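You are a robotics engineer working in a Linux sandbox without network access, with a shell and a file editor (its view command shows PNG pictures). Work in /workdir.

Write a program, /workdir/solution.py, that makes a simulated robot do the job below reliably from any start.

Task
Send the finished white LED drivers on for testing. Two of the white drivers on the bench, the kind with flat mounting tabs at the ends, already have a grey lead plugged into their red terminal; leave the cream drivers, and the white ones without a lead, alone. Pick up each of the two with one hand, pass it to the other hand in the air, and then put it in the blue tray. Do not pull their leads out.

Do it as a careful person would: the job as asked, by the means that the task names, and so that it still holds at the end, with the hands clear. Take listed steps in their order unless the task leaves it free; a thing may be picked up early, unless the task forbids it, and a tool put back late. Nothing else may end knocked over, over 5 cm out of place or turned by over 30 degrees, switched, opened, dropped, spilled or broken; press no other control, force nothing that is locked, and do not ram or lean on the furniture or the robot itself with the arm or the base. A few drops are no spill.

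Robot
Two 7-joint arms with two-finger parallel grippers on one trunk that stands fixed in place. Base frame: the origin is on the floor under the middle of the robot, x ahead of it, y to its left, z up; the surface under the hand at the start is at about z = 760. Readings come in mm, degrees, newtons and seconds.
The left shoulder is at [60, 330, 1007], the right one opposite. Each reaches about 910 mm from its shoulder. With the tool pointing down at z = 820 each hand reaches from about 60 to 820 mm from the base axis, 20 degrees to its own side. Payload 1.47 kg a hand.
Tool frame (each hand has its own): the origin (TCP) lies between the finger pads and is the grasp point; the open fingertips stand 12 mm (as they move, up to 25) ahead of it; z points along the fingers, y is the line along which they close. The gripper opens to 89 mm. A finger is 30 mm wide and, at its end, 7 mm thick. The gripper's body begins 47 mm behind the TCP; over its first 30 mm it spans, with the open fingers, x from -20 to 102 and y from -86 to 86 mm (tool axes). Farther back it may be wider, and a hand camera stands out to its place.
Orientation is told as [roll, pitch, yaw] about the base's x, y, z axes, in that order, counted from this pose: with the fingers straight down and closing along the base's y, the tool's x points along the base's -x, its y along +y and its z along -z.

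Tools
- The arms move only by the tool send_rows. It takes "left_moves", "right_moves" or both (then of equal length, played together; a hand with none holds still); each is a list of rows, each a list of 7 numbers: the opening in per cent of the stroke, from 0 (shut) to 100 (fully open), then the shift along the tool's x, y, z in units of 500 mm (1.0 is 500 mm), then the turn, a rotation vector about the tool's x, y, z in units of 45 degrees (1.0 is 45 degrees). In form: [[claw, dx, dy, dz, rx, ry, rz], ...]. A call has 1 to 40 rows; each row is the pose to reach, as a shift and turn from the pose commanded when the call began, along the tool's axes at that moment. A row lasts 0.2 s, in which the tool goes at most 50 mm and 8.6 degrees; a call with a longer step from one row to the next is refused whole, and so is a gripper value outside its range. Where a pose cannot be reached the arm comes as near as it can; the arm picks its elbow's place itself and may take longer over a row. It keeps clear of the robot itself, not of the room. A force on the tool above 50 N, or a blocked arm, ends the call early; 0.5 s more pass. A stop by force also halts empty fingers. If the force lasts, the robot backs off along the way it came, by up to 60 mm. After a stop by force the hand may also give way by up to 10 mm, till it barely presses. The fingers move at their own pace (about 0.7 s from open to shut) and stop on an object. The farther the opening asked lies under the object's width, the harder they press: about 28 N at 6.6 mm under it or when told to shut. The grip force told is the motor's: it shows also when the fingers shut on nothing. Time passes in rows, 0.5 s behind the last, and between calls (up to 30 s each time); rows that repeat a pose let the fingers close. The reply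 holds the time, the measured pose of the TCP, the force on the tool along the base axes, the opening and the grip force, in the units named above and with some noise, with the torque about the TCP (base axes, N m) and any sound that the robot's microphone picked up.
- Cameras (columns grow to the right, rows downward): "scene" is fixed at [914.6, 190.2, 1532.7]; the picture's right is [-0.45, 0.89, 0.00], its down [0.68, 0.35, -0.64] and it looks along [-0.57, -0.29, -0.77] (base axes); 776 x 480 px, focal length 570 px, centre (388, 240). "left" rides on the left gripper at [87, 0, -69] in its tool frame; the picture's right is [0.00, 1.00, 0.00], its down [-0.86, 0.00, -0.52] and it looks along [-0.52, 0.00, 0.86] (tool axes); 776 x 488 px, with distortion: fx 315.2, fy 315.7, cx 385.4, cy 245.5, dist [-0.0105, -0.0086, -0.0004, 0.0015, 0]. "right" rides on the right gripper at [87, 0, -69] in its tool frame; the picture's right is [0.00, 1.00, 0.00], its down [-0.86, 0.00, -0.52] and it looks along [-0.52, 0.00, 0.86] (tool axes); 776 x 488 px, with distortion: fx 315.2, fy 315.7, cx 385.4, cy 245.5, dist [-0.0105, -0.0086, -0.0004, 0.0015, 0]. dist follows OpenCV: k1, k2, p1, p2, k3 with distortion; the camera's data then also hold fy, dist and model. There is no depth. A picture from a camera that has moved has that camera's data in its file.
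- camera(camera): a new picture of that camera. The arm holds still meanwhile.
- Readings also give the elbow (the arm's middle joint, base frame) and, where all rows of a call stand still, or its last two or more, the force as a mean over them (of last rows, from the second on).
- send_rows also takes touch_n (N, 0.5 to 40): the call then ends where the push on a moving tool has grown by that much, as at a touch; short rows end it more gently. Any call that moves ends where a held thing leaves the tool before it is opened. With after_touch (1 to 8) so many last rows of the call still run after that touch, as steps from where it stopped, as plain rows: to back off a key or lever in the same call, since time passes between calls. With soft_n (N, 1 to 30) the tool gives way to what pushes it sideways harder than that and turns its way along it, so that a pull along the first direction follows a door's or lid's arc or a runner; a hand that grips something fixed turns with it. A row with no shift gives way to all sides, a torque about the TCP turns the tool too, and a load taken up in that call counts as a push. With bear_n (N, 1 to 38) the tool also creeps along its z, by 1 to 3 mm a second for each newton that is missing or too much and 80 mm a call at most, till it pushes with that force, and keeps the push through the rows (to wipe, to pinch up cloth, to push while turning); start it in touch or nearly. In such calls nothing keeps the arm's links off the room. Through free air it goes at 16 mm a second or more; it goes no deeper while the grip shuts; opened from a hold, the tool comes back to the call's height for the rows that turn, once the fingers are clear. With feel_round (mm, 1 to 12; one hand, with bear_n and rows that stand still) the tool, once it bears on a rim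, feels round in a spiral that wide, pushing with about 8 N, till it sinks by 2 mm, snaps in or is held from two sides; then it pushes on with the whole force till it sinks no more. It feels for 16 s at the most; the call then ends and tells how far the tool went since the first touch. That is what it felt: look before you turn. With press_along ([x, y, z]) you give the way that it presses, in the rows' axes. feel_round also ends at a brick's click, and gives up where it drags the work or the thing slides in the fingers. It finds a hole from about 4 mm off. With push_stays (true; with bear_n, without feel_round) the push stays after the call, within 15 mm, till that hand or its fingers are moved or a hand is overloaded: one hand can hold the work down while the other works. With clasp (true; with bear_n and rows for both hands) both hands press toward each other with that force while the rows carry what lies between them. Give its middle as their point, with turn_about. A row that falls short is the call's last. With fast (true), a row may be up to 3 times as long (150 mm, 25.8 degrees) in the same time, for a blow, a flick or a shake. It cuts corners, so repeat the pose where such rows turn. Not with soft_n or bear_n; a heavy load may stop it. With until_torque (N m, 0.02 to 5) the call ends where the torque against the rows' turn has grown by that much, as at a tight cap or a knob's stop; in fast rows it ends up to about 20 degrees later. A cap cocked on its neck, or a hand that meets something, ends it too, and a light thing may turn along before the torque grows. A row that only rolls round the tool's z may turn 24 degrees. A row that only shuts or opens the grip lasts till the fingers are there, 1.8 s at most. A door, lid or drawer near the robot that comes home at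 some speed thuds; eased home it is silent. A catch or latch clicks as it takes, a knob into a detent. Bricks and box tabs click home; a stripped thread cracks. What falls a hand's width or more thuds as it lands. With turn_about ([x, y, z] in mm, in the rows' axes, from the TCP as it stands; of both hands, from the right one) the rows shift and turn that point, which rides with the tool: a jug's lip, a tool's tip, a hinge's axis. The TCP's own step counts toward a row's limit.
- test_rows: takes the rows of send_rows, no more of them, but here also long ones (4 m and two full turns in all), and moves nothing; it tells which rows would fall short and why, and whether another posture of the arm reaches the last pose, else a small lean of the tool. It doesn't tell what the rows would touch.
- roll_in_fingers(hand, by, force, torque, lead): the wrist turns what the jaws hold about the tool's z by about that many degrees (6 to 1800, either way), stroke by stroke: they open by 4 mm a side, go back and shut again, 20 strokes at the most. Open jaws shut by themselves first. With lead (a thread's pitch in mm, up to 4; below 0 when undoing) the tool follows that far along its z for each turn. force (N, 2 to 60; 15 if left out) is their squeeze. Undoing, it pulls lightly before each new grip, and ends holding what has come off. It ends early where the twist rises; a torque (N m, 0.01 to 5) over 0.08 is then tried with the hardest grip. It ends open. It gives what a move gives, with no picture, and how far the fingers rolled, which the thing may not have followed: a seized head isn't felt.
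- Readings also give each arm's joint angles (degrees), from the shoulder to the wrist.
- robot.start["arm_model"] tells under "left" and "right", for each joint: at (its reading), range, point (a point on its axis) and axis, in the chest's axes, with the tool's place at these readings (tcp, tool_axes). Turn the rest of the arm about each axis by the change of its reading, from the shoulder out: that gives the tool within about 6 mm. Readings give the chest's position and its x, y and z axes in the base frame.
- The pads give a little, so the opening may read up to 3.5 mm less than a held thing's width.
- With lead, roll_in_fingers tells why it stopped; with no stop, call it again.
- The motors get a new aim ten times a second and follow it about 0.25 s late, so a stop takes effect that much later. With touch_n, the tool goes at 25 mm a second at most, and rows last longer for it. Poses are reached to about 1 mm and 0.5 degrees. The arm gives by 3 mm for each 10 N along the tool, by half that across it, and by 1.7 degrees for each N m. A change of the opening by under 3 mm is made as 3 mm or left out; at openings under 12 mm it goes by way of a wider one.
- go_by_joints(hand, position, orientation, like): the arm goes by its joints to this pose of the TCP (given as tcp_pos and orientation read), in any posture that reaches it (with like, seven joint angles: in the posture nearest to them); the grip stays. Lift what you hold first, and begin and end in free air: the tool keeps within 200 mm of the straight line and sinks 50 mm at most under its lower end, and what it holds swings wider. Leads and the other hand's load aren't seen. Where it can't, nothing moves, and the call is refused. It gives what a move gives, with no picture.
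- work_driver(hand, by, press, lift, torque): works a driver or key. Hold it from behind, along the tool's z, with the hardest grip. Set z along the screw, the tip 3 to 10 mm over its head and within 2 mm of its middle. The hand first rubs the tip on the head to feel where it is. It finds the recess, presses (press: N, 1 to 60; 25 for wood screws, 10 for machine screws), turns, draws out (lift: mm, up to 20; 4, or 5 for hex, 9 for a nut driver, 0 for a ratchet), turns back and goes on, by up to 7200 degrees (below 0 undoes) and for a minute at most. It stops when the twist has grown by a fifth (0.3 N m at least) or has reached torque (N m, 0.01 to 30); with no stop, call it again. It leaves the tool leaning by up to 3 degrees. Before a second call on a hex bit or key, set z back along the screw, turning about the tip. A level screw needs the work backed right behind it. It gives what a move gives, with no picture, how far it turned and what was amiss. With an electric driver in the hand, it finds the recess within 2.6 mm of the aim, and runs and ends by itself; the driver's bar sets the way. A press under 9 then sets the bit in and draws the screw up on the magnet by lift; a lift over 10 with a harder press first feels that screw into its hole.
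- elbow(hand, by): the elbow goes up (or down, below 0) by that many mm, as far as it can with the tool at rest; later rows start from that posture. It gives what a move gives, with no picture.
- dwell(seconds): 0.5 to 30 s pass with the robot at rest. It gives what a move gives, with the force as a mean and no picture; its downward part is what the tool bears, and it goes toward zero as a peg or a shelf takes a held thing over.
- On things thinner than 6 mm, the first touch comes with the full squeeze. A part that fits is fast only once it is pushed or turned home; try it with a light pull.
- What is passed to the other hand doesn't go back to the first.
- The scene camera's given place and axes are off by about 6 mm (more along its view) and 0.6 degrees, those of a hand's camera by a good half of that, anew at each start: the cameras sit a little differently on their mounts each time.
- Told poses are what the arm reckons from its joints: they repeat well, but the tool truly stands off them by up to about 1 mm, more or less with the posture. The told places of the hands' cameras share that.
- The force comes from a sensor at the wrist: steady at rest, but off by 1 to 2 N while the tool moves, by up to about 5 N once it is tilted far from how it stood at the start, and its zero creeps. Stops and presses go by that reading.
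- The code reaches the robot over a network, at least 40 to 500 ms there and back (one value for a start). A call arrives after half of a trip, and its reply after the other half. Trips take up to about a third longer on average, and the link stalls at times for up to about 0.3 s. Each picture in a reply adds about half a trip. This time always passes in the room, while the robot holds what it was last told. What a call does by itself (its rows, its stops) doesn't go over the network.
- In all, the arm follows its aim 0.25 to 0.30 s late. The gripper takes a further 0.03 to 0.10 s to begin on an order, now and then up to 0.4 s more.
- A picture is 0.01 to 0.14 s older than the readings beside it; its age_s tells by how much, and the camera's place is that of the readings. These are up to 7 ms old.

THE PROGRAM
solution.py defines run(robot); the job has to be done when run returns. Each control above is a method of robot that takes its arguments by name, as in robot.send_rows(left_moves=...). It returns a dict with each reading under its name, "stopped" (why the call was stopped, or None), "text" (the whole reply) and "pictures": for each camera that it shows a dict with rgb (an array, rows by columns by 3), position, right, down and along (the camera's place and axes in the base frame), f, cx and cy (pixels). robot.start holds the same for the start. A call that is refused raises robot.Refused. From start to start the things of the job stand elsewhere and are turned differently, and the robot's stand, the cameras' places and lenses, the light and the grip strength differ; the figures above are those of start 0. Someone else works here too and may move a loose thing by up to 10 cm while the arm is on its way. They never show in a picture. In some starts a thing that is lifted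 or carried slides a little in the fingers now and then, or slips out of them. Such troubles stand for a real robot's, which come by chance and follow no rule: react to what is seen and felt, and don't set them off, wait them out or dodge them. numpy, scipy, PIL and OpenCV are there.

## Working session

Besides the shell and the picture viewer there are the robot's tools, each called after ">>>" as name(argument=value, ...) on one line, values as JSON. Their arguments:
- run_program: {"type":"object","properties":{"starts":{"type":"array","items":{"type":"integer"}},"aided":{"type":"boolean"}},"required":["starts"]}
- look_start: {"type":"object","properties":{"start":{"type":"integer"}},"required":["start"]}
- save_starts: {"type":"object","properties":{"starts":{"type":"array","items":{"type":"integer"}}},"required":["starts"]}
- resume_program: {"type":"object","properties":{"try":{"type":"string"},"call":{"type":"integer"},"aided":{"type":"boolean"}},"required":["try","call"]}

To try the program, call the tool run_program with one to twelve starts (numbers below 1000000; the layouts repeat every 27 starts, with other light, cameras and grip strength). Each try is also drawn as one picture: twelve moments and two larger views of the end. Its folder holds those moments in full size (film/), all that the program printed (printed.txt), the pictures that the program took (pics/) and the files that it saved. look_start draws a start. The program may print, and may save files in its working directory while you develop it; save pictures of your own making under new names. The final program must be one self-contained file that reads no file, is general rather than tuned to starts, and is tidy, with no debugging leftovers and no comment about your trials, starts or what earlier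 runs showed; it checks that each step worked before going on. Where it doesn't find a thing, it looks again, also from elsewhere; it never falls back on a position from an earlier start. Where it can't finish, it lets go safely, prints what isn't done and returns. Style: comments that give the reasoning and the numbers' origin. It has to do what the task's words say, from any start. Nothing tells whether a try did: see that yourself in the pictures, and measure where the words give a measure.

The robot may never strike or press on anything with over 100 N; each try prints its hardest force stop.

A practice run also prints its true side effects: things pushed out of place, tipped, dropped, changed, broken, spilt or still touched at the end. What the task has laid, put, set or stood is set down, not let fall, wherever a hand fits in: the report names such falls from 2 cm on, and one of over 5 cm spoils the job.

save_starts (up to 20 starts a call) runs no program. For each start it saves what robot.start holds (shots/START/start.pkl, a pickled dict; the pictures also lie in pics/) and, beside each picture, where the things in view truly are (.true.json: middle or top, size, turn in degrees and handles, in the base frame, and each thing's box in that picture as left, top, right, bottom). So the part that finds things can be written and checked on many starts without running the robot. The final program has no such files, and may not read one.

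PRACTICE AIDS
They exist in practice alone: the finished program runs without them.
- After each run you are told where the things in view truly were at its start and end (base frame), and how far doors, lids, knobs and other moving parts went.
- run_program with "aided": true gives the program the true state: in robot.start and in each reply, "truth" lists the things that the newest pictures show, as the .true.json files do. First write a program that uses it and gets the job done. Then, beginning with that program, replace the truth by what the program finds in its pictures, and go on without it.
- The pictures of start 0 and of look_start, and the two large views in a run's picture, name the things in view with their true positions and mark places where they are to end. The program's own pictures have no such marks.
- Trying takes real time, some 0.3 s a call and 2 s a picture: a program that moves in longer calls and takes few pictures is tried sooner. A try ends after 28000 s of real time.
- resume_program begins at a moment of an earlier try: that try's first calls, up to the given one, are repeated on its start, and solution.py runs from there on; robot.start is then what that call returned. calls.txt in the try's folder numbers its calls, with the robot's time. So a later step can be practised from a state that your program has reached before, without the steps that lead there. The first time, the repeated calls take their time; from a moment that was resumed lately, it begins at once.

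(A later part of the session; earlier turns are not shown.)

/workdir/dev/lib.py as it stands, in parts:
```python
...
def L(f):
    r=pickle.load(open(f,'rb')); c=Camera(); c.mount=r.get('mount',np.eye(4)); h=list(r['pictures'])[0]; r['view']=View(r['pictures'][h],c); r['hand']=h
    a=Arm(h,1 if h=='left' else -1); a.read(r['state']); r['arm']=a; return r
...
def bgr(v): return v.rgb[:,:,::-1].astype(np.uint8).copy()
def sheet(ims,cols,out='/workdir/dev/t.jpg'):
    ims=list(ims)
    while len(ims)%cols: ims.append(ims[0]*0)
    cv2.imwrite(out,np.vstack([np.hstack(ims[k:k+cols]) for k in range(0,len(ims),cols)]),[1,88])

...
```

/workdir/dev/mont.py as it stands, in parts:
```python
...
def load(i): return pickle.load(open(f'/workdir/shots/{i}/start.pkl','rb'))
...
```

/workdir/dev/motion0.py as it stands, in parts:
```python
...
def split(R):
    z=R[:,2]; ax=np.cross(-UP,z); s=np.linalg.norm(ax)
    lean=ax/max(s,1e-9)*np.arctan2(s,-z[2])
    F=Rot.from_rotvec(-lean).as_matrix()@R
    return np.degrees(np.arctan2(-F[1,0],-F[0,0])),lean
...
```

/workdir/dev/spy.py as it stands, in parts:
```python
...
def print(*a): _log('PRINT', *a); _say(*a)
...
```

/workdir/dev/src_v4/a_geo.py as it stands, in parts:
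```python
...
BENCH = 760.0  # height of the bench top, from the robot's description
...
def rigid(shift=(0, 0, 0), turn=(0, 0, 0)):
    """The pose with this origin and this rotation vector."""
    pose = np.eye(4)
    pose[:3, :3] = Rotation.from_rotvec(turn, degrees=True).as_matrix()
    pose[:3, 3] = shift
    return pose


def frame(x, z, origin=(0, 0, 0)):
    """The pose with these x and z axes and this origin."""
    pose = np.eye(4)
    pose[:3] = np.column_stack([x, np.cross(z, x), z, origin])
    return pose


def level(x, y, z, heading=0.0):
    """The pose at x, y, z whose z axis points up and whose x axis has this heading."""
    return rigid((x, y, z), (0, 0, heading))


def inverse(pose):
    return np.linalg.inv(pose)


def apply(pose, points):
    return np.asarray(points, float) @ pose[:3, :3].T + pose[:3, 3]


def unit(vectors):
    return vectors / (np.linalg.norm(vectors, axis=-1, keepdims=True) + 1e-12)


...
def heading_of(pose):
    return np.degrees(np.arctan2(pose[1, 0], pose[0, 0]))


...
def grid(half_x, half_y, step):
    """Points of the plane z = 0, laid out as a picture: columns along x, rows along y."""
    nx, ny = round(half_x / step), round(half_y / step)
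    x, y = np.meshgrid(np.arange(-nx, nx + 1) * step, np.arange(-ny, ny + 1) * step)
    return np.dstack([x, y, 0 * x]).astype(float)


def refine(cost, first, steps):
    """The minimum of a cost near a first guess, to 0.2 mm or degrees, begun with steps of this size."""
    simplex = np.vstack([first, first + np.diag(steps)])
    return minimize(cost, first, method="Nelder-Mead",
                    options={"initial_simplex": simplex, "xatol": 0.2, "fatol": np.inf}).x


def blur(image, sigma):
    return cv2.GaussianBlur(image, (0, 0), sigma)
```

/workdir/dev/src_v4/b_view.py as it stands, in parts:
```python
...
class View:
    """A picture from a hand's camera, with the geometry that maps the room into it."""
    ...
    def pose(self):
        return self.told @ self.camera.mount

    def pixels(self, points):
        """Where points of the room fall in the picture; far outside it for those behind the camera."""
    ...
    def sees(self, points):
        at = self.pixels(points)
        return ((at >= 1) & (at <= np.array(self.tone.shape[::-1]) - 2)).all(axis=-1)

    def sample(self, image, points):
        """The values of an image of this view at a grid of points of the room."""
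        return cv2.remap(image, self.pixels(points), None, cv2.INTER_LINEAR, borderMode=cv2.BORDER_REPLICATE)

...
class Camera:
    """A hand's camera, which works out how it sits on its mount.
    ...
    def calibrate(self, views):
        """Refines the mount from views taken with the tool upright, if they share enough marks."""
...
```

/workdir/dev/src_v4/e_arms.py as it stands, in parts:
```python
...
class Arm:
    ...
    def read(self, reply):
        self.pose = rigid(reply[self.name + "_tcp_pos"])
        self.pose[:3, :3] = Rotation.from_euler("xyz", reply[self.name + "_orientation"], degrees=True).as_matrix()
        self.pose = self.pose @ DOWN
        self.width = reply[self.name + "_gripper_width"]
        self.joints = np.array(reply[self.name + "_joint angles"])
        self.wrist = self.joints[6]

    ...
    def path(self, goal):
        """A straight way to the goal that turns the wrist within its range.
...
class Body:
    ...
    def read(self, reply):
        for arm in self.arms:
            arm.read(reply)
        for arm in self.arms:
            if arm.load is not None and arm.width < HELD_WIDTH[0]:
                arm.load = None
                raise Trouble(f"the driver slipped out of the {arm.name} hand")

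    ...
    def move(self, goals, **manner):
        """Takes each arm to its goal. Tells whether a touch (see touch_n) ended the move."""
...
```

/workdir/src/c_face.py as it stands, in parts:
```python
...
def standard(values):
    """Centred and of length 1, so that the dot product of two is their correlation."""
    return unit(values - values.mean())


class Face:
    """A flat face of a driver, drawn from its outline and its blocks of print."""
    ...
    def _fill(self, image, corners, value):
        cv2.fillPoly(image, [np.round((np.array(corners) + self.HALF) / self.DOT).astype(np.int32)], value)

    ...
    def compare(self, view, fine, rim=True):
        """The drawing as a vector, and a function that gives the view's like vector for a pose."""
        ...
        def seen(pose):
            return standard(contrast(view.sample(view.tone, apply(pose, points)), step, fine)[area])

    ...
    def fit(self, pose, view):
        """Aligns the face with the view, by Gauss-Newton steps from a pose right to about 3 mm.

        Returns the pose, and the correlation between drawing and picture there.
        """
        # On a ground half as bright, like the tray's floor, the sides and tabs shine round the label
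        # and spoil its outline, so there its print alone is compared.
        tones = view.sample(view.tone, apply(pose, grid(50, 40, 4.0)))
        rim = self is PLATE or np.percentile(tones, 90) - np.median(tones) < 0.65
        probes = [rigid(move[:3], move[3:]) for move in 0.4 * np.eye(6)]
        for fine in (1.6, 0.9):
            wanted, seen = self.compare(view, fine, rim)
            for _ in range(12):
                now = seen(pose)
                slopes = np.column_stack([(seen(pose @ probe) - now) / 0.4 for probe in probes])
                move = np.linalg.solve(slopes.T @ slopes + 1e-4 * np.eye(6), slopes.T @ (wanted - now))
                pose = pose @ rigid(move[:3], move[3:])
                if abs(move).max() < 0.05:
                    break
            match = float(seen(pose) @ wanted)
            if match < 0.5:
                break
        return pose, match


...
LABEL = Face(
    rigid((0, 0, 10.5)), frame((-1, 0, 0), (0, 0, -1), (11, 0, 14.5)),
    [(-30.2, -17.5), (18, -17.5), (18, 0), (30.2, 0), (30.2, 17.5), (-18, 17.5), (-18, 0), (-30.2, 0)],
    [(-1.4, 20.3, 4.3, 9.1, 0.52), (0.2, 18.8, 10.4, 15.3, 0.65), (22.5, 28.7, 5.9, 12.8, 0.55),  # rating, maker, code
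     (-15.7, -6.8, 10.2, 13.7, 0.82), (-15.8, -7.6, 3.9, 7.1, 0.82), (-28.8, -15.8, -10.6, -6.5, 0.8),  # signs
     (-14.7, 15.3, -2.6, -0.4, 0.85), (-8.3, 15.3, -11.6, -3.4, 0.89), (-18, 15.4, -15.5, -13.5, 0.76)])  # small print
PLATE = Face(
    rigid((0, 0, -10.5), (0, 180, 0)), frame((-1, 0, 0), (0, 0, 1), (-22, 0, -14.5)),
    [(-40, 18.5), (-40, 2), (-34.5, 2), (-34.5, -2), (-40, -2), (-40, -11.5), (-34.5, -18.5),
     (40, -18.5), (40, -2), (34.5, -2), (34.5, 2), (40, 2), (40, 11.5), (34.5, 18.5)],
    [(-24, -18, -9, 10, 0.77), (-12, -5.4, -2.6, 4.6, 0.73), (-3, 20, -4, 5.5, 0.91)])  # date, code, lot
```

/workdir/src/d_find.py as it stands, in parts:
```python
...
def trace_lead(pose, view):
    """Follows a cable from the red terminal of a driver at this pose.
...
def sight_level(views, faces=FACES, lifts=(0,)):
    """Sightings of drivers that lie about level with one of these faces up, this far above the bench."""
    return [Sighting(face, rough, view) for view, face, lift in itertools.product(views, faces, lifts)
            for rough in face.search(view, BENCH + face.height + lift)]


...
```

```bash
cd /workdir && ls runs/034_start121/pics/*.png | xargs -n1 basename | tail -n +33 | tr '\n' ' '; echo; ls runs/034_start128/pics/*.png | xargs -n1 basename | tr '\n' ' '; cat dev/spy.py; cat dev/resume.py; cat dev/ev.py
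```

```text
108_right.png 119_right.png 121_right.png 123_right.png 128_right.png 130_right.png 137_right.png 139_right.png 146_right.png 148_right.png 155_right.png 157_right.png 163_right.png 165_right.png 173_right.png 178_left.png 180_left.png 188_left.png 200_right.png 202_right.png 204_right.png 208_left.png 209_right.png 211_left.png 212_right.png 214_left.png 215_right.png 218_left.png 219_right.png 221_left.png 222_right.png 224_left.png 225_right.png 228_left.png 229_right.png 231_left.png 232_right.png 234_left.png 235_right.png 238_left.png 239_right.png 241_left.png 242_right.png 244_left.png 245_right.png 
000_left.png 000_right.png 000_scene.png 001_left.png 002_right.png 004_left.png 005_right.png 008_left.png 009_right.png 011_left.png 012_right.png 019_left.png 022_left.png 028_left.png 036_left.png 039_left.png 048_left.png 058_right.png 060_right.png 070_right.png 076_left.png 078_left.png 087_left.png 098_right.png 101_right.png 112_right.png 114_right.png 123_right.png 

# ---- DEV ONLY
import pickle, time as _time, traceback
_run = run
_log = lambda *a: open('log.txt', 'a').write(' '.join(str(x) for x in a) + '\n')
_say = print
def print(*a): _log('PRINT', *a); _say(*a)
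def _r(x, n=1): return np.round(np.asarray(x, float), n).tolist()
class Spy:
    def __init__(s, robot): s.r = robot; s.start = robot.start; s.Refused = robot.Refused; s.last = robot.start; s.n = 0; s.calls = 0; s.job = None; s.truth = None
    def where(s): return '>'.join(f.name for f in traceback.extract_stack() if (f.name in vars(Job) or f.name in ('grip',)) and f.name not in ('deliver','step'))
    def camera(s, camera):
        r = s.r.camera(camera=camera); s.calls += 1; s.truth = r.get('truth')
        arm = s.job.arms[camera == 'right']
        pickle.dump(dict(r, state={k: v for k, v in s.last.items() if k not in ('pictures', 'arm_model')}, mount=arm.camera.mount, where=s.where(), tray=s.job.tray), open(f'{s.n:02d}_{camera[0]}.pkl', 'wb'))
        _log(f'#{s.calls} pic {s.n:02d}_{camera[0]}', s.where()); s.n += 1
        return r
    def __getattr__(s, name):
        def call(**k):
            w = s.where(); r = getattr(s.r, name)(**k); s.calls += 1
            if name == 'test_rows': return r
            s.last = r
            hs = [h for h in ('left', 'right') if h + '_moves' in k or k.get('hand') == h]
            _log(f'#{s.calls} t={r["time"]}', name[:4], w, *[f'{h[0]}{_r(r[h+"_tcp_pos"])}{_r(r[h+"_orientation"],0)} w{r[h+"_gripper_width"]} F{_r(r[h+"_force"],0)} J{[int(j) for j in r[h+"_joint angles"]]}'.replace(', ',',').replace('.0,',',').replace('.0]',']') for h in hs], (r['stopped'] or '')[-60:])
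            if 'sabotage' in globals(): r = s.last = sabotage(s, w, r) or r
            return r
        return call
_S = Sighting.__init__
def _si(self, face, rough, view):
    _S(self, face, rough, view)
    if self.match > 0.58:
        ts = [t for t in (SPY.truth or []) if t['name'] == 'wired flanged led driver']
        t = min(ts, key=lambda t: np.linalg.norm(t['centre'] - self.centre), default=None)
        _log('     seen', [k for k, v in globals().items() if v is face][0], _r(self.centre), 'hd', round(heading_of(self.pose)), 'tilt', round(self.tilt), 'm', round(self.match, 2), 'lead', round(self.lead, 2), 'err', t and _r(self.centre - t['centre']))
Sighting.__init__ = _si
_ft = find_tray
def find_tray(views, guess=None):
    t = _ft(views, guess); _log('     tray', None if t is None else (_r(t[:2, 3]), float(round(heading_of(t), 1)))); return t
_sl = sight_load
def sight_load(face, load, tool, view):
    l = _sl(face, load, tool, view); _log('     load', None if l is None else (_r(l[:3, 3]), _r(turn_of(l @ face.grip), 0))); return l
_J = Job.__init__
def _ji(self, robot): SPY.job = self; _J(self, robot)
Job.__init__ = _ji
def run(robot):
    global SPY
    SPY = Spy(robot); t = _time.process_time()
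    try: _run(SPY)
    except Exception: _log(traceback.format_exc()); raise
    _log('END cpu', round(_time.process_time() - t))

_fa = Job.find_all
def _fa2(self):
    _fa(self)
    for d in self.drivers:
        if self.in_tray(d): d.done = d.laid = d.passed = True
    self.meeting = (np.clip(np.mean([d.lie.centre[0] for d in self.drivers if not d.done]) - 38, 480, 595), self.meeting[1])
Job.find_all = _fa2
import sys,re
# compact event view: ev.py run [first_call last_call]
run=sys.argv[1]; lo=int(sys.argv[2]) if len(sys.argv)>2 else 0; hi=int(sys.argv[3]) if len(sys.argv)>3 else 9999
out=[];n=0;pic='';where=''
for l in open(f'/workdir/runs/{run}/log.txt'):
    l=l.rstrip(); m=re.match(r'#(\d+) ',l)
    if m: n=int(m[1])
    if not lo<=n<=hi: continue
    p=l.split()
    if m and p[1]=='pic': pic,where=p[2],p[3] if len(p)>3 else ''
    elif m:
        w=p[3]
        if w.endswith('grip') and 'pick' in w: out.append(f'#{n}grip{p[5]}')
        elif w.endswith('slide') and (not out or not out[-1].endswith('slide')): out.append(f'#{n}slide')
        elif 'tool got' in l and 'pick' in w: out.append(f'#{n}touch')
        elif w.endswith('grip') and ('hand_over' in w or 'set_down' in w): out.append(f'#{n}{w.split(">")[-2]}')
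    elif p[0]=='seen':
        if 'find_all' in where: continue
        g=re.match(r'\s+seen (\w)\w+ \[(.*?)\] hd (\S+) tilt (\S+) m (\S+) lead (\S+) err (.*)',l)
        try: e=eval(g[7]); e=round(sum(x*x for x in e)**.5)
        except Exception: e='-'
        if 'survey' in where and (e=='-' or e>60 or float(g[5])<0.62): continue
        out.append(f'{pic}:{g[1]}t{g[4]}m{g[5][2:]}l{g[6][2:]}e{e}')
    elif p[0] in('SABOTAGE','PRINT'): out.append('\n'+f'#{n} '+l[:90].replace('PRINT ','').replace('Setback: the ',''))
    elif p[0] not in('tray','load','END'): out.append('\n'+l)
print(' '.join(out))
```

```bash
cd /workdir && python3 - <<'E'
import cv2,numpy as np
fs=['121/pics/146_right','121/pics/148_right','121/pics/173_right','128/pics/098_right','128/pics/101_right','128/pics/123_right']
ims=[]
for f in fs:
    im=cv2.imread(f'runs/034_start{f}.png')[:440,110:670].copy(); cv2.putText(im,f,(3,14),0,0.5,(0,255,255),1); ims.append(im)
cv2.imwrite('dev/t.jpg',np.vstack([np.hstack(ims[:3]),np.hstack(ims[3:])]),[1,85])
E
```

```text
(no output)
```

View /workdir/dev/t.jpg

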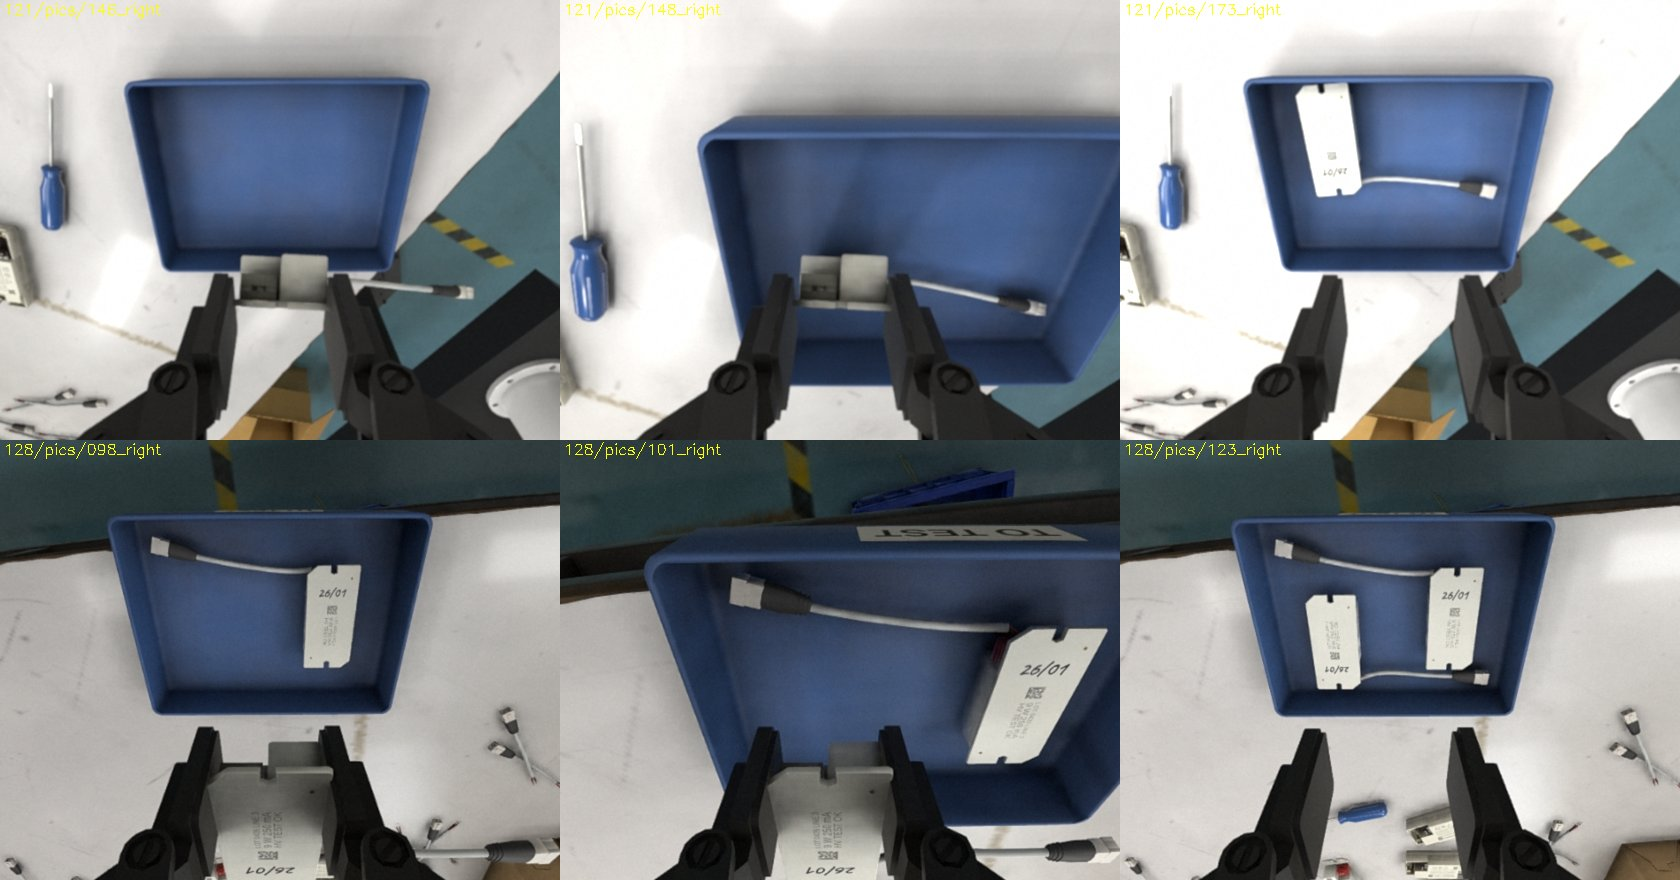

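```bash
cd /workdir && cat runs/034_start121/pics/200_right.json | tr -d '\n ' | cut -c1-600; echo; cat > dev/side.py <<'E'
exec(open('/workdir/dev/lib.py').read())
import json
def J(name,cam,run='034_start121'):
    d=json.load(open(f'/workdir/runs/{run}/pics/{name}.json')); d['rgb']=cv2.imread(f'/workdir/runs/{run}/pics/{name}.png')[:,:,::-1]
    return View(d,cam)
cams={h:Camera() for h in('left','right')}
try: 
    for h,m in pickle.load(open('/workdir/dev/m121.pkl','rb')).items(): cams[h].mount=m
except Exception:
    cams['left'].calibrate([J(n,cams['left']) for n in('001_left','004_left','008_left','011_left')])
    cams['right'].calibrate([J(n,cams['right']) for n in('002_right','005_right','009_right','012_right')])
    print([c.calibrated for c in cams.values()]); pickle.dump({h:c.mount for h,c in cams.items()},open('/workdir/dev/m121.pkl','wb'))
names=sorted(f.split('/')[-1][:-4] for f in glob.glob('/workdir/runs/034_start121/pics/2*.png'))
views={n:J(n,cams[n[4:]]) for n in names}
C=np.array([576,14,778.])
E
python3 - <<'E'
exec(open('/workdir/dev/side.py').read())
ims=[]
for n,v in views.items():
    if not v.sees(C): continue
    x,y=v.pixels(C[None])[0].astype(int); im=cv2.copyMakeBorder(bgr(v),80,80,80,80,0)[y:y+160,x:x+160]
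    im=cv2.resize(im,(280,280),interpolation=cv2.INTER_CUBIC); cv2.putText(im,f'{n} d{np.linalg.norm(v.pose[:3,3]-C):.0f}',(3,14),0,0.5,(0,255,255),1); ims.append(im)
print(len(ims)); sheet(ims[:15],5)
E
```

```text
{"position":[630.1,-173.9,1049.8],"right":[-0.1214,-0.9926,0.0004],"down":[-0.8493,0.1041,0.5176],"along":[-0.5138,0.0626,-0.8556],"f":315.2,"cx":385.4,"cy":245.5,"fy":315.7,"dist":[-0.0105,-0.0086,-0.0004,0.0015,0],"model":"radial","age_s":0.025}

[True, True]
12
```

View /workdir/dev/t.jpg

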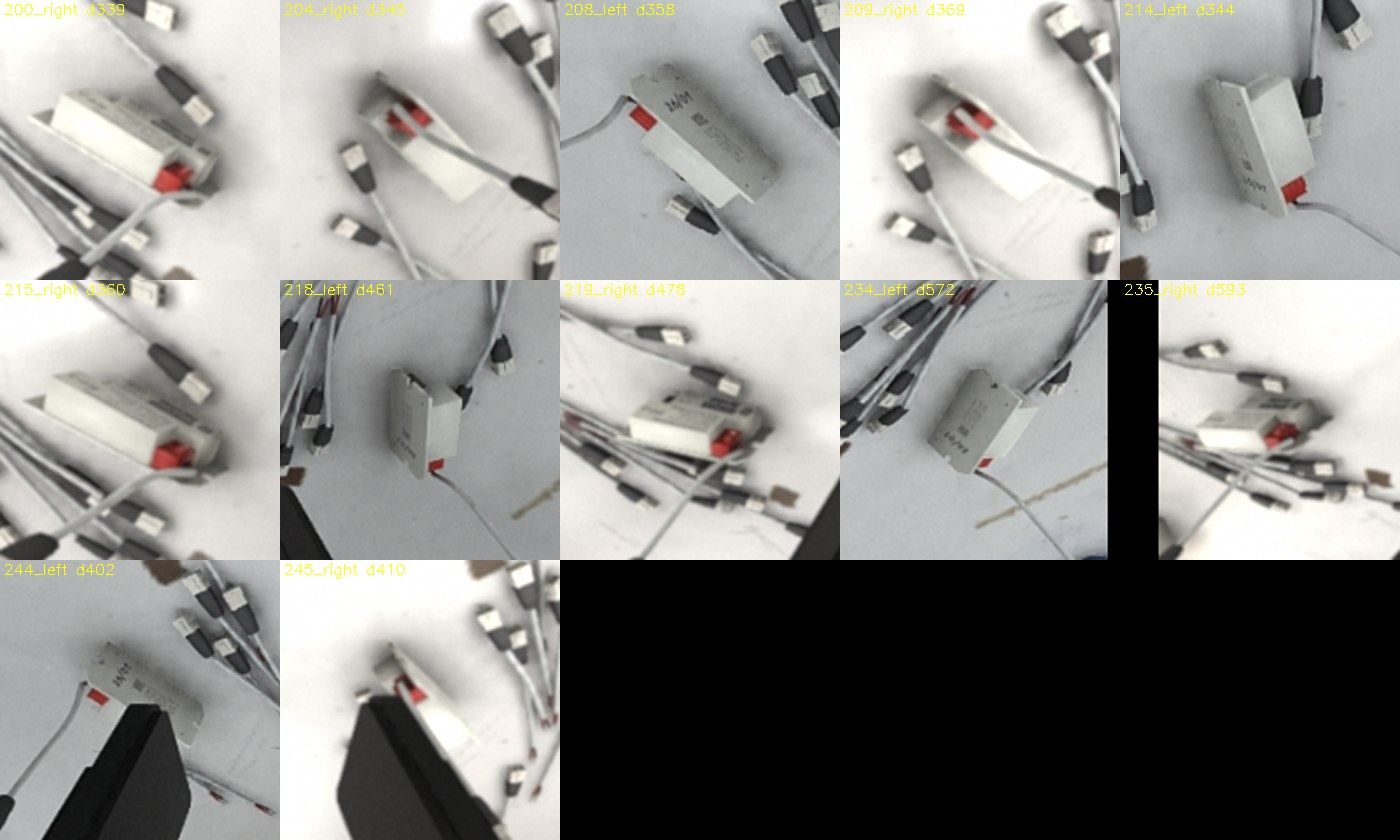

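```bash
cd /workdir && python3 - <<'E'
exec(open('/workdir/dev/side.py').read())
ims=[]
P=level(*C,136)@rigid(turn=(-90,0,0))
print(P.round(2))
place=frame((1,0,0),(0,-1,0),(0,-17.5,0))
for n in ('200_right','204_right','208_left','209_right','214_left','215_right','219_right','218_left'):
    v=views[n]; im=v.sample(v.rgb,apply(P@place,grid(50,30,0.25)))[:,:,::-1].astype(np.uint8).copy()
    for x in range(-50,51,10): cv2.line(im,((x+50)*4,0),((x+50)*4,8 if x else 20),(0,255,0),1)
    for y in range(-30,31,10): cv2.line(im,(0,(y+30)*4),(8 if y else 20,(y+30)*4),(0,255,0),1)
    cv2.putText(im,n,(3,234),0,0.5,(0,255,255),1); ims.append(im)
sheet(ims,4)
E
```

```text
[[ -0.72  -0.    -0.69 576.  ]
 [  0.69  -0.    -0.72  14.  ]
 [  0.    -1.     0.   778.  ]
 [  0.     0.     0.     1.  ]]
```

View /workdir/dev/t.jpg

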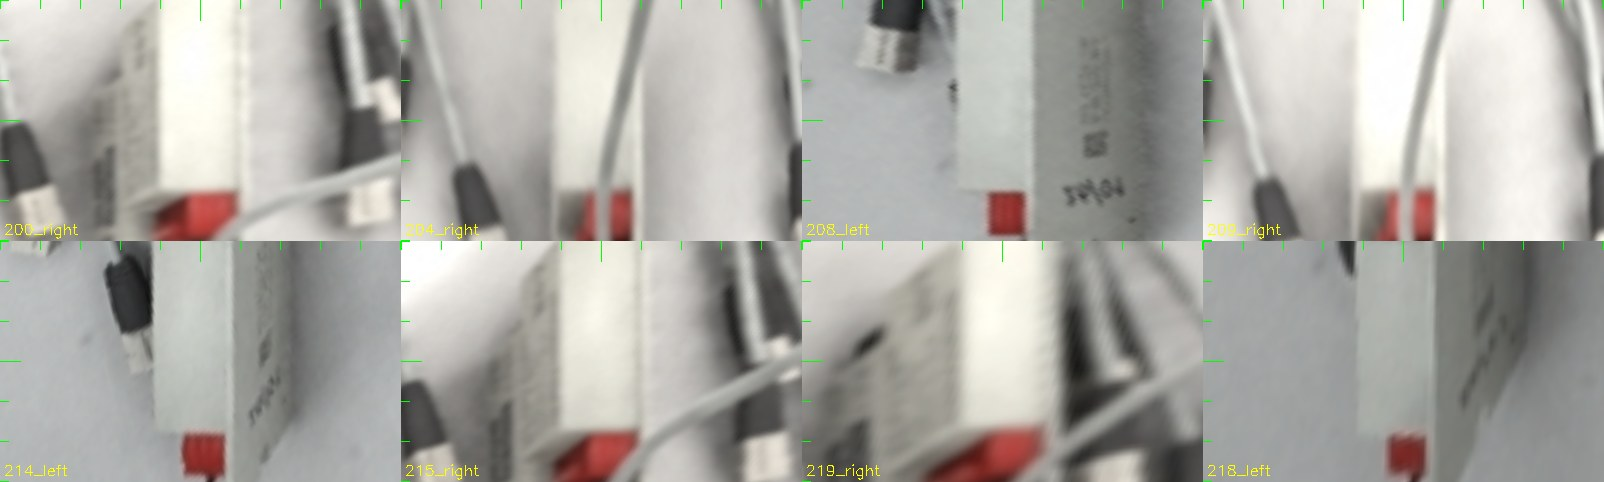

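```bash
cd /workdir && python3 - <<'E'
exec(open('/workdir/dev/side.py').read())
ims=[]
P=level(*C,226)@rigid(turn=(-90,0,0))
place=frame((1,0,0),(0,-1,0),(0,-17.5,0))
for n in ('200_right','204_right','208_left','209_right','214_left','215_right','219_right','218_left'):
    v=views[n]; im=v.sample(v.rgb,apply(P@place,grid(50,30,0.25)))[:,:,::-1].astype(np.uint8).copy()
    for x in range(-50,51,10): cv2.line(im,((x+50)*4,0),((x+50)*4,8 if x else 20),(0,255,0),1)
    for y in range(-30,31,10): cv2.line(im,(0,(y+30)*4),(8 if y else 20,(y+30)*4),(0,255,0),1)
    cv2.putText(im,n,(3,234),0,0.5,(0,255,255),1); ims.append(im)
    red=v.sample(v.rgb,apply(P@place,[[[23,-2,0]]]))[0,0]
    print(n,round(trace_lead(P,v)[0],3),red.round(), np.log((red[0]+10)/(red[1]+10)).round(2))
sheet(ims,4)
E
```

```text
200_right 0.084 [200.  80.  75.] 0.84
204_right 0.018 [160. 120. 115.] 0.27
208_left 0.195 [154.  56.  53.] 0.91
209_right 0.018 [187. 153. 148.] 0.19
214_left 0.066 [144.  46.  41.] 1.01
215_right 0.055 [182.  72.  68.] 0.85
219_right 0.064 [177.  67.  62.] 0.89
218_left 0.026 [119.  41.  37.] 0.94
```

View /workdir/dev/t.jpg

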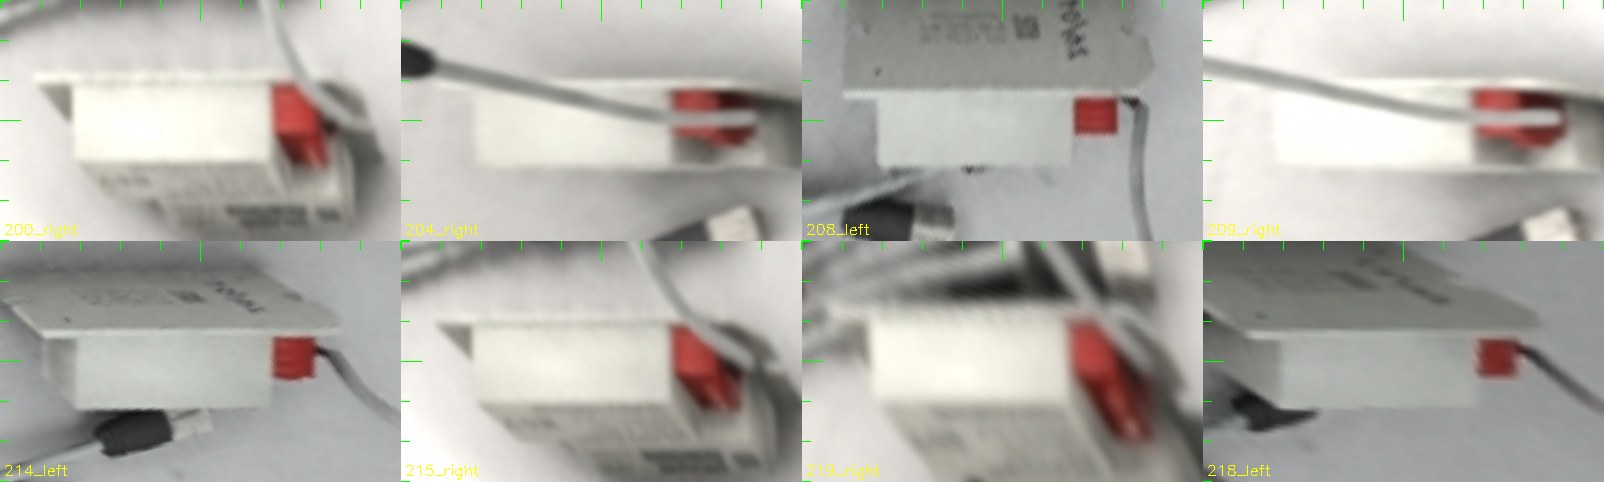

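```bash
cd /workdir && rm -rf dev/src_v5 && cp -r src dev/src_v5 && python3 - <<'E'
p='src/c_face.py'
s=open(p).read()
s=s.replace('''        rim = self is PLATE or np.percentile(tones, 90) - np.median(tones) < 0.65
        probes = [rigid(move[:3], move[3:]) for move in 0.4 * np.eye(6)]
''','''        rim = self is not LABEL or np.percentile(tones, 90) - np.median(tones) < 0.65
        ways = np.eye(6)[[0, 1, 5]] if self is SIDE else np.eye(6)  # a narrow, blank face tells no tilt
        probes = [rigid(move[:3], move[3:]) for move in 0.4 * ways]
''')
s=s.replace('''                move = np.linalg.solve(slopes.T @ slopes + 1e-4 * np.eye(6), slopes.T @ (wanted - now))
''','''                move = np.linalg.solve(slopes.T @ slopes + 1e-4 * np.eye(len(ways)), slopes.T @ (wanted - now)) @ ways
''')
s=s.rstrip('\n')+'''
SIDE = Face(  # the one that the lead comes out of: it is up when a fall has left a driver standing
    frame((1, 0, 0), (0, -1, 0), (0, -17.5, 0)), None,
    [(-40, -10.5), (34.5, -10.5), (34.5, -8), (29, -8), (29, 3), (18, 3), (18, 10.5), (-31, 10.5), (-31, -8), (-40, -8)],
    [(18, 29, -8, 3, 0.45)])  # the red terminal
'''
open(p,'w').write(s)
E
python3 - <<'E'
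exec(open('/workdir/dev/side.py').read())
for n,v in views.items():
    t=time.time(); ss=sight_level([v],[SIDE])
    out=[]
    for s in ss:
        red=v.sample(v.rgb,apply(s.top,grid(4,4,1.)+(23.5,-2.5,0))).mean(axis=(0,1))
        if s.match>0.5: out.append(f'm{s.match:.2f} l{s.lead:.2f} r{np.log((red[0]+10)/(red[1]+10)):.2f} e{np.linalg.norm(s.centre-C):.0f} h{heading_of(s.pose):.0f}')
    print(n,int(v.sees(C)),out)
E
```

```text
200_right 1 ['m0.51 l0.00 r-0.08 e379 h175']
202_right 0 ['m0.55 l0.00 r-0.03 e306 h91']
204_right 1 []
208_left 1 ['m0.75 l0.20 r0.78 e3 h-135', 'm0.59 l0.13 r0.28 e278 h117']
209_right 1 ['m0.58 l0.00 r-0.22 e475 h133']
211_left 0 ['m0.56 l0.00 r-0.02 e484 h-63', 'm0.52 l0.00 r-0.01 e448 h-59']
212_right 0 ['m0.54 l0.00 r-0.03 e382 h89']
214_left 1 ['m0.81 l0.07 r0.89 e2 h-134', 'm0.57 l0.00 r0.12 e505 h119']
215_right 1 ['m0.61 l0.00 r-0.08 e467 h-154']
218_left 1 []
219_right 1 []
221_left 0 ['m0.57 l0.00 r0.17 e597 h176', 'm0.56 l0.00 r-0.01 e365 h-61']
222_right 0 []
224_left 0 ['m0.54 l0.00 r0.01 e371 h-59']
225_right 0 []
228_left 0 ['m0.51 l0.00 r0.65 e320 h117']
229_right 0 []
231_left 0 ['m0.52 l0.00 r0.02 e623 h119']
232_right 0 ['m0.51 l0.00 r-0.35 e513 h-149']
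234_left 1 []
235_right 1 ['m0.53 l0.00 r-0.32 e359 h32', 'm0.59 l0.09 r-0.04 e546 h-89']
238_left 0 ['m0.52 l0.00 r0.15 e538 h17']
239_right 0 []
241_left 0 ['m0.55 l0.00 r-0.02 e312 h-64']
242_right 0 ['m0.60 l0.02 r-0.25 e350 h31', 'm0.53 l0.00 r-0.02 e345 h91']
244_left 1 []
245_right 1 ['m0.52 l0.00 r-0.10 e294 h-89', 'm0.59 l0.04 r-0.06 e329 h91']
```

```bash
cd /workdir && cp dev/src_v5/c_face.py src/c_face.py && cat >> src/c_face.py <<'E'
SIDE = Face(  # the one that the lead comes out of: it is up when a fall has left a driver standing
    frame((1, 0, 0), (0, -1, 0), (0, -17.5, 0)), None,
    [(-31, -10.5), (29, -10.5), (29, 3), (18, 3), (18, 10.5), (-31, 10.5)], [(18, 29, -8, 3, 0.45)])  # red terminal
E
sed -i 's/rim = self is PLATE or/rim = self is not LABEL or/' src/c_face.py
cat > dev/stand.py <<'E'
def stand_cands(views):
    ground = apply(level(500, 0, BENCH + SIDE.height), grid(450, 750, 2.0))
    votes = sum(v.sample(np.log((v.rgb[..., 0] + 10) / (v.rgb[..., 1] + 10)), ground) * v.sees(ground) > 0.5 for v in views)
    votes = blur(votes.astype(np.float32), 1.5)
    out=[]
    for spot,vt in zip(ground[(m:=(votes == cv2.dilate(votes, np.ones((15, 15)))) & (votes > 1.2))],votes[m]):
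        showing = [v for v in views if v.sees(spot)]
        compares = [SIDE.compare(v, 1.1) for v in showing]
        def top(at): return level(*at[:2], spot[2], at[2]) @ rigid((-23.5, 2.5, 0))
        def miss(at): return -standard(sum(seen(top(at)) for _, seen in compares)) @ compares[0][0]
        best = refine(miss, min(((*spot[:2], h) for h in range(0, 360, 10)), key=miss), (2, 2, 5))
        pose = top(best) @ inverse(SIDE.place)
        out.append((-miss(best), pose, float(vt), len(showing), sorted(round(trace_lead(pose, v)[0],2) for v in showing)))
    return out
E
python3 - <<'E'
exec(open('/workdir/dev/side.py').read()); exec(open('/workdir/dev/stand.py').read())
V=list(views.values())
for nm,vs in (('near',V[:3]),('s1',V[3:9]),('s1L',V[3:9:2]),('s1R',V[4:9:2]),('s2',V[9:15]),('s3',V[15:21]),('s4',V[21:27]),('all',V)):
    t=time.time(); r=stand_cands(vs); print(nm,round(time.time()-t,1),len(r))
    for m,p,vt,n,ld in sorted(r,key=lambda x:-x[0])[:4]: print(f'    m{m:.2f} e{np.linalg.norm(p[:3,3]-C):.0f} at{p[:2,3].round()} h{heading_of(p):.0f} votes{vt:.1f}/{n}',ld[-4:])
E
```

```text
near 0.9 2
    m0.54 e1 at[576.  15.] h-138 votes1.3/2 [0.02, 0.08]
    m0.35 e427 at[ 789. -356.] h80 votes1.4/2 [0.01, 0.03]
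s1 1.4 2
    m0.49 e5 at[573.  17.] h-119 votes2.7/4 [0.02, 0.03, 0.06, 0.17]
    m0.33 e431 at[ 800. -355.] h111 votes1.5/2 [0.01, 0.01]
s1L 0.6 1
    m0.85 e2 at[577.  13.] h-134 votes1.5/2 [0.07, 0.2]
s1R 0.8 2
    m0.34 e26 at[586. -10.] h-177 votes1.3/2 [0.08, 0.12]
    m0.33 e431 at[ 800. -355.] h111 votes1.5/2 [0.01, 0.01]
s2 1.1 2
    m0.65 e2 at[577.  13.] h-133 votes1.5/2 [0.03, 0.07]
    m0.42 e397 at[ 804. -310.] h-91 votes1.5/2 [0.01, 0.01]
s3 0.8 1
    m0.55 e3 at[578.  12.] h-131 votes1.3/2 [0.02, 0.07]
s4 0.9 1
    m0.32 e405 at[ 805. -320.] h-168 votes1.5/3 [0.0, 0.01, 0.02]
all 6.7 3
    m0.68 e1 at[577.  13.] h-134 votes7.7/12 [0.08, 0.08, 0.18, 0.2]
    m0.33 e436 at[ 803. -357.] h111 votes3.5/10 [0.01, 0.01, 0.02, 0.05]
    m0.31 e711 at[ 75. 518.] h-19 votes1.5/10 [0.0, 0.0, 0.01, 0.01]
```

```bash
cd /workdir && cat > dev/stand.py <<'E'
def stand_cands(views,fine=2.4):
    ground = apply(level(500, 0, BENCH + SIDE.height), grid(450, 750, 2.0))
    votes = sum(v.sample(np.log((v.rgb[..., 0] + 10) / (v.rgb[..., 1] + 10)), ground) * v.sees(ground) > 0.5 for v in views)
    votes = blur(votes.astype(np.float32), 1.5)
    out=[]
    for spot,vt in zip(ground[(m:=(votes == cv2.dilate(votes, np.ones((15, 15)))) & (votes > 1.0))],votes[m]):
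        showing = [v for v in views if v.sees(spot)]
        compares = [SIDE.compare(v, fine) for v in showing]
        def top(at): return level(*at[:2], spot[2], at[2]) @ rigid((-23.5, 2.5, 0))
        def miss(at): return -standard(sum(seen(top(at)) for _, seen in compares)) @ compares[0][0]
        best = refine(miss, min(((*spot[:2], h) for h in range(0, 360, 10)), key=miss), (2, 2, 5))
        pose = top(best) @ inverse(SIDE.place)
        foot = apply(pose,(33,0,0))
        def facing(v): return frame(unit(np.cross(v.pose[:3,3]-foot,(0,0,1))), unit((v.pose[:3,3]-foot)*(1,1,0)), foot)
        def fp(v):
            p=facing(v)
            if p[2,1]>0: p=p@rigid(turn=(0,0,180))
            return p@rigid((-33,0,0))
        out.append((-miss(best), pose, float(vt), len(showing), sorted(round(trace_lead(fp(v), v)[0],2) for v in showing)))
    return out
E
python3 - <<'E'
exec(open('/workdir/dev/side.py').read()); exec(open('/workdir/dev/stand.py').read())
V=list(views.values())
ins=np.zeros(SIDE.zones.shape,np.uint8); SIDE._fill(ins,SIDE.outline,1)
for k,fine in ((17,1.6),(17,2.4),(41,2.4),(41,3.5)):
  SIDE.zones=np.float32(ins+cv2.dilate(ins,np.ones((k,k))))
  print(k,fine)
  for nm,vs in (('near',V[:3]),('s1',V[3:9]),('s1R',V[4:9:2]),('s2',V[9:15]),('s3',V[15:21])):
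    r=stand_cands(vs,fine)
    print('  ',nm,' | '.join(f'm{m:.2f} e{np.linalg.norm(p[:3,3]-C):.0f} h{heading_of(p):.0f} {ld[-4:]}' for m,p,vt,n,ld in sorted(r,key=lambda x:-x[0])[:3]))
E
```

```text
17 1.6
   near m0.59 e1 h-136 [0.08, 0.16] | m0.56 e426 h79 [0.03, 0.03]
   s1 m0.62 e4 h-120 [0.08, 0.11, 0.14, 0.19] | m0.49 e433 h112 [0.01, 0.03]
   s1R m0.49 e2 h-115 [0.07, 0.09] | m0.49 e433 h112 [0.01, 0.03]
   s2 m0.79 e1 h-132 [0.09, 0.12] | m0.56 e392 h-61 [0.02, 0.02]
   s3 m0.68 e3 h-131 [0.04, 0.11] | m0.58 e320 h119 [0.03, 0.04]
17 2.4
   near m0.78 e1 h-136 [0.08, 0.16] | m0.69 e427 h-172 [0.01, 0.06]
   s1 m0.90 e2 h-135 [0.07, 0.12, 0.14, 0.18] | m0.70 e427 h-170 [0.01, 0.01]
   s1R m0.71 e2 h-136 [0.07, 0.14] | m0.70 e427 h-170 [0.01, 0.01]
   s2 m0.90 e1 h-133 [0.09, 0.11] | m0.58 e392 h-48 [0.02, 0.02]
   s3 m0.84 e2 h-131 [0.04, 0.11] | m0.68 e321 h119 [0.05, 0.06]
41 2.4
   near m0.72 e1 h-137 [0.08, 0.16] | m0.63 e427 h-170 [0.01, 0.05]
   s1 m0.86 e2 h-135 [0.07, 0.11, 0.13, 0.18] | m0.66 e428 h-169 [0.01, 0.01]
   s1R m0.66 e428 h-169 [0.01, 0.01] | m0.62 e2 h-138 [0.07, 0.14]
   s2 m0.89 e1 h-133 [0.08, 0.11] | m0.66 e435 h-168 [0.01, 0.03]
   s3 m0.85 e2 h-131 [0.04, 0.11] | m0.52 e321 h117 [0.05, 0.06]
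41 3.5
   near m0.83 e2 h-135 [0.08, 0.15] | m0.66 e426 h-172 [0.02, 0.05]
   s1 m0.91 e2 h-133 [0.07, 0.11, 0.13, 0.17] | m0.68 e427 h-170 [0.01, 0.01]
   s1R m0.77 e3 h-134 [0.07, 0.14] | m0.68 e427 h-170 [0.01, 0.01]
   s2 m0.93 e1 h-133 [0.08, 0.11] | m0.74 e435 h-168 [0.01, 0.03]
   s3 m0.88 e2 h-132 [0.04, 0.11] | m0.68 e316 h42 [0.03, 0.04]
```

```bash
cd /workdir && cat > dev/standtest.py <<'E'
exec(open('/workdir/dev/lib.py').read()); exec(open('/workdir/dev/stand.py').read())
from multiprocessing import Pool
import os
cv2.setNumThreads(1)
def one(d):
    fs=sorted(glob.glob(d+'/*_[lr].pkl'),key=lambda f:int(os.path.basename(f).split('_')[0]))
    rs=[L(f) for f in fs]
    if not rs: return []
    last={r['hand']:r['view'].camera for r in rs}
    groups=[];cur=[]
    for r in rs:
        r['view'].camera=last[r['hand']]
        if 'survey' in r['where'] and r['arm'].pose[2,3]<BENCH+230:
            cur.append(r)
            hands=[x['hand'] for x in cur]
            if len(cur)==6 or (len(cur)==3 and len(set(hands))==1): groups.append(cur); cur=[]
        else: cur=[]
    out=[]
    for g in groups:
        for sub in ([g] if len(g)==3 else [g,g[0::2],g[1::2]]):
            for m,p,vt,n,ld in stand_cands([r['view'] for r in sub]):
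                T=[t for r in sub for t in (r.get('truth') or []) if 'driver' in t['name']]
                t=min(T,key=lambda t:np.linalg.norm((np.array(t['centre'])-p[:3,3])[:2]),default=None)
                out.append((d[-14:],len(sub),m,p[:2,3].round(),vt,n,ld,t and (t['name'],np.round(t['centre']))))
    return out
if __name__=='__main__':
    ds=sorted(glob.glob('/workdir/runs/02[2-9]_*')+glob.glob('/workdir/runs/03[0-3]*'))
    with Pool(2) as p: rs=sum(p.map(one,ds,1),[])
    pickle.dump(rs,open('/workdir/dev/stand.pkl','wb')); print(len(ds),len(rs))
    sel=[r for r in rs if r[2]>0.62 and np.median(r[6])>0.045]
    print(len(sel))
    for r in sorted(sel,key=lambda r:-r[2])[:30]: print(r[0],r[1],f'm{r[2]:.2f}',r[3],f'v{r[4]:.1f}/{r[5]}',r[6],r[7])
E
time timeout 570 python3 dev/standtest.py
```

```text
53 262
61
uns/025_start1 3 m0.84 [ 547. -120.] v2.1/3 [0.01, 0.25, 0.33] ('wired flanged led driver', array([ 547., -115.,  779.]))
uns/030_start1 3 m0.83 [701.   7.] v1.8/3 [0.03, 0.07, 0.19] ('wired flanged led driver', array([705.,   2., 777.]))
s/033_start104 6 m0.83 [583. 176.] v2.2/3 [0.03, 0.06, 0.12] ('wired flanged led driver', array([577., 181., 781.]))
s/033_start104 3 m0.83 [583. 176.] v2.2/3 [0.03, 0.06, 0.12] ('wired flanged led driver', array([577., 181., 781.]))
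uns/026_start9 3 m0.83 [ 606. -108.] v2.5/3 [0.07, 0.18, 0.18] ('wired flanged led driver', array([ 605., -112.,  782.]))
ns/025_start16 6 m0.82 [ 528. -171.] v1.8/3 [0.01, 0.2, 0.34] ('wired flanged led driver', array([ 528., -165.,  776.]))
ns/025_start16 3 m0.82 [ 528. -171.] v1.8/3 [0.01, 0.2, 0.34] ('wired flanged led driver', array([ 528., -165.,  776.]))
ns/025_start24 3 m0.82 [480. -72.] v2.3/3 [0.01, 0.24, 0.41] ('wired flanged led driver', array([479., -68., 779.]))
uns/025_start2 3 m0.82 [496. -81.] v2.2/3 [0.01, 0.29, 0.39] ('wired flanged led driver', array([497., -77., 778.]))
ns/025_start16 3 m0.81 [ 529. -169.] v1.8/3 [0.01, 0.27, 0.42] ('wired flanged led driver', array([ 528., -165.,  776.]))
uns/030_start1 3 m0.81 [694.  -4.] v2.0/3 [0.03, 0.15, 0.35] ('wired flanged led driver', array([698., -10., 777.]))
s/032_start118 6 m0.81 [537. 225.] v2.3/3 [0.02, 0.07, 0.07] ('wired flanged led driver', array([531., 230., 781.]))
s/032_start118 3 m0.81 [537. 225.] v2.3/3 [0.02, 0.07, 0.07] ('wired flanged led driver', array([531., 230., 781.]))
ns/030_start13 3 m0.80 [604. 131.] v1.1/2 [0.01, 0.13] ('wired flanged led driver', array([608., 128., 777.]))
s/032_start118 6 m0.80 [537. 224.] v2.3/3 [0.03, 0.08, 0.09] ('wired flanged led driver', array([531., 230., 781.]))
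s/032_start118 3 m0.80 [537. 224.] v2.3/3 [0.03, 0.08, 0.09] ('wired flanged led driver', array([531., 230., 781.]))
ns/030_start13 3 m0.79 [600. 126.] v1.9/3 [0.18, 0.22, 0.26] ('wired flanged led driver', array([604., 123., 777.]))
uns/027_start7 6 m0.79 [ 601. -129.] v1.3/3 [0.05, 0.08, 0.15] ('wired flanged led driver', array([ 612., -133.,  770.]))
uns/027_start7 3 m0.79 [ 601. -129.] v1.3/3 [0.05, 0.08, 0.15] ('wired flanged led driver', array([ 612., -133.,  770.]))
uns/026_start9 6 m0.79 [ 607. -108.] v2.8/5 [0.01, 0.01, 0.07, 0.17, 0.17] ('wired flanged led driver', array([ 605., -112.,  782.]))
s/032_start118 3 m0.79 [ 443. -158.] v1.5/3 [0.02, 0.23, 0.3] ('wired flanged led driver', array([ 443., -151.,  774.]))
uns/026_start6 3 m0.78 [ 530. -211.] v1.8/3 [0.03, 0.16, 0.34] ('wired flanged led driver', array([ 527., -203.,  792.]))
s/032_start118 3 m0.78 [ 444. -158.] v1.3/3 [0.01, 0.25, 0.34] ('wired flanged led driver', array([ 443., -151.,  774.]))
ns/022_start21 3 m0.78 [626.  75.] v1.0/3 [0.01, 0.08, 0.12] None
uns/027_start7 3 m0.77 [ 607. -130.] v1.2/3 [0.02, 0.07, 0.11] ('wired flanged led driver', array([ 614., -136.,  770.]))
uns/030_start4 3 m0.76 [ 560. -184.] v1.2/3 [0.01, 0.05, 0.17] ('wired flanged led driver', array([ 568., -189.,  770.]))
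ns/030_start13 3 m0.74 [ 533. -184.] v1.3/3 [0.0, 0.13, 0.24] ('wired flanged led driver', array([ 531., -191.,  770.]))
uns/025_start3 3 m0.74 [ 395. -146.] v1.2/3 [0.08, 0.09, 0.13] ('wired flanged led driver', array([ 387., -136.,  770.]))
uns/025_start3 3 m0.73 [ 388. -140.] v1.0/3 [0.02, 0.1, 0.21] ('wired flanged led driver', array([ 387., -136.,  770.]))
ns/022_start27 6 m0.73 [584. 168.] v1.0/3 [0.02, 0.05, 0.32] None
real	1m22.001s
user	2m11.961s
sys	0m22.973s
```

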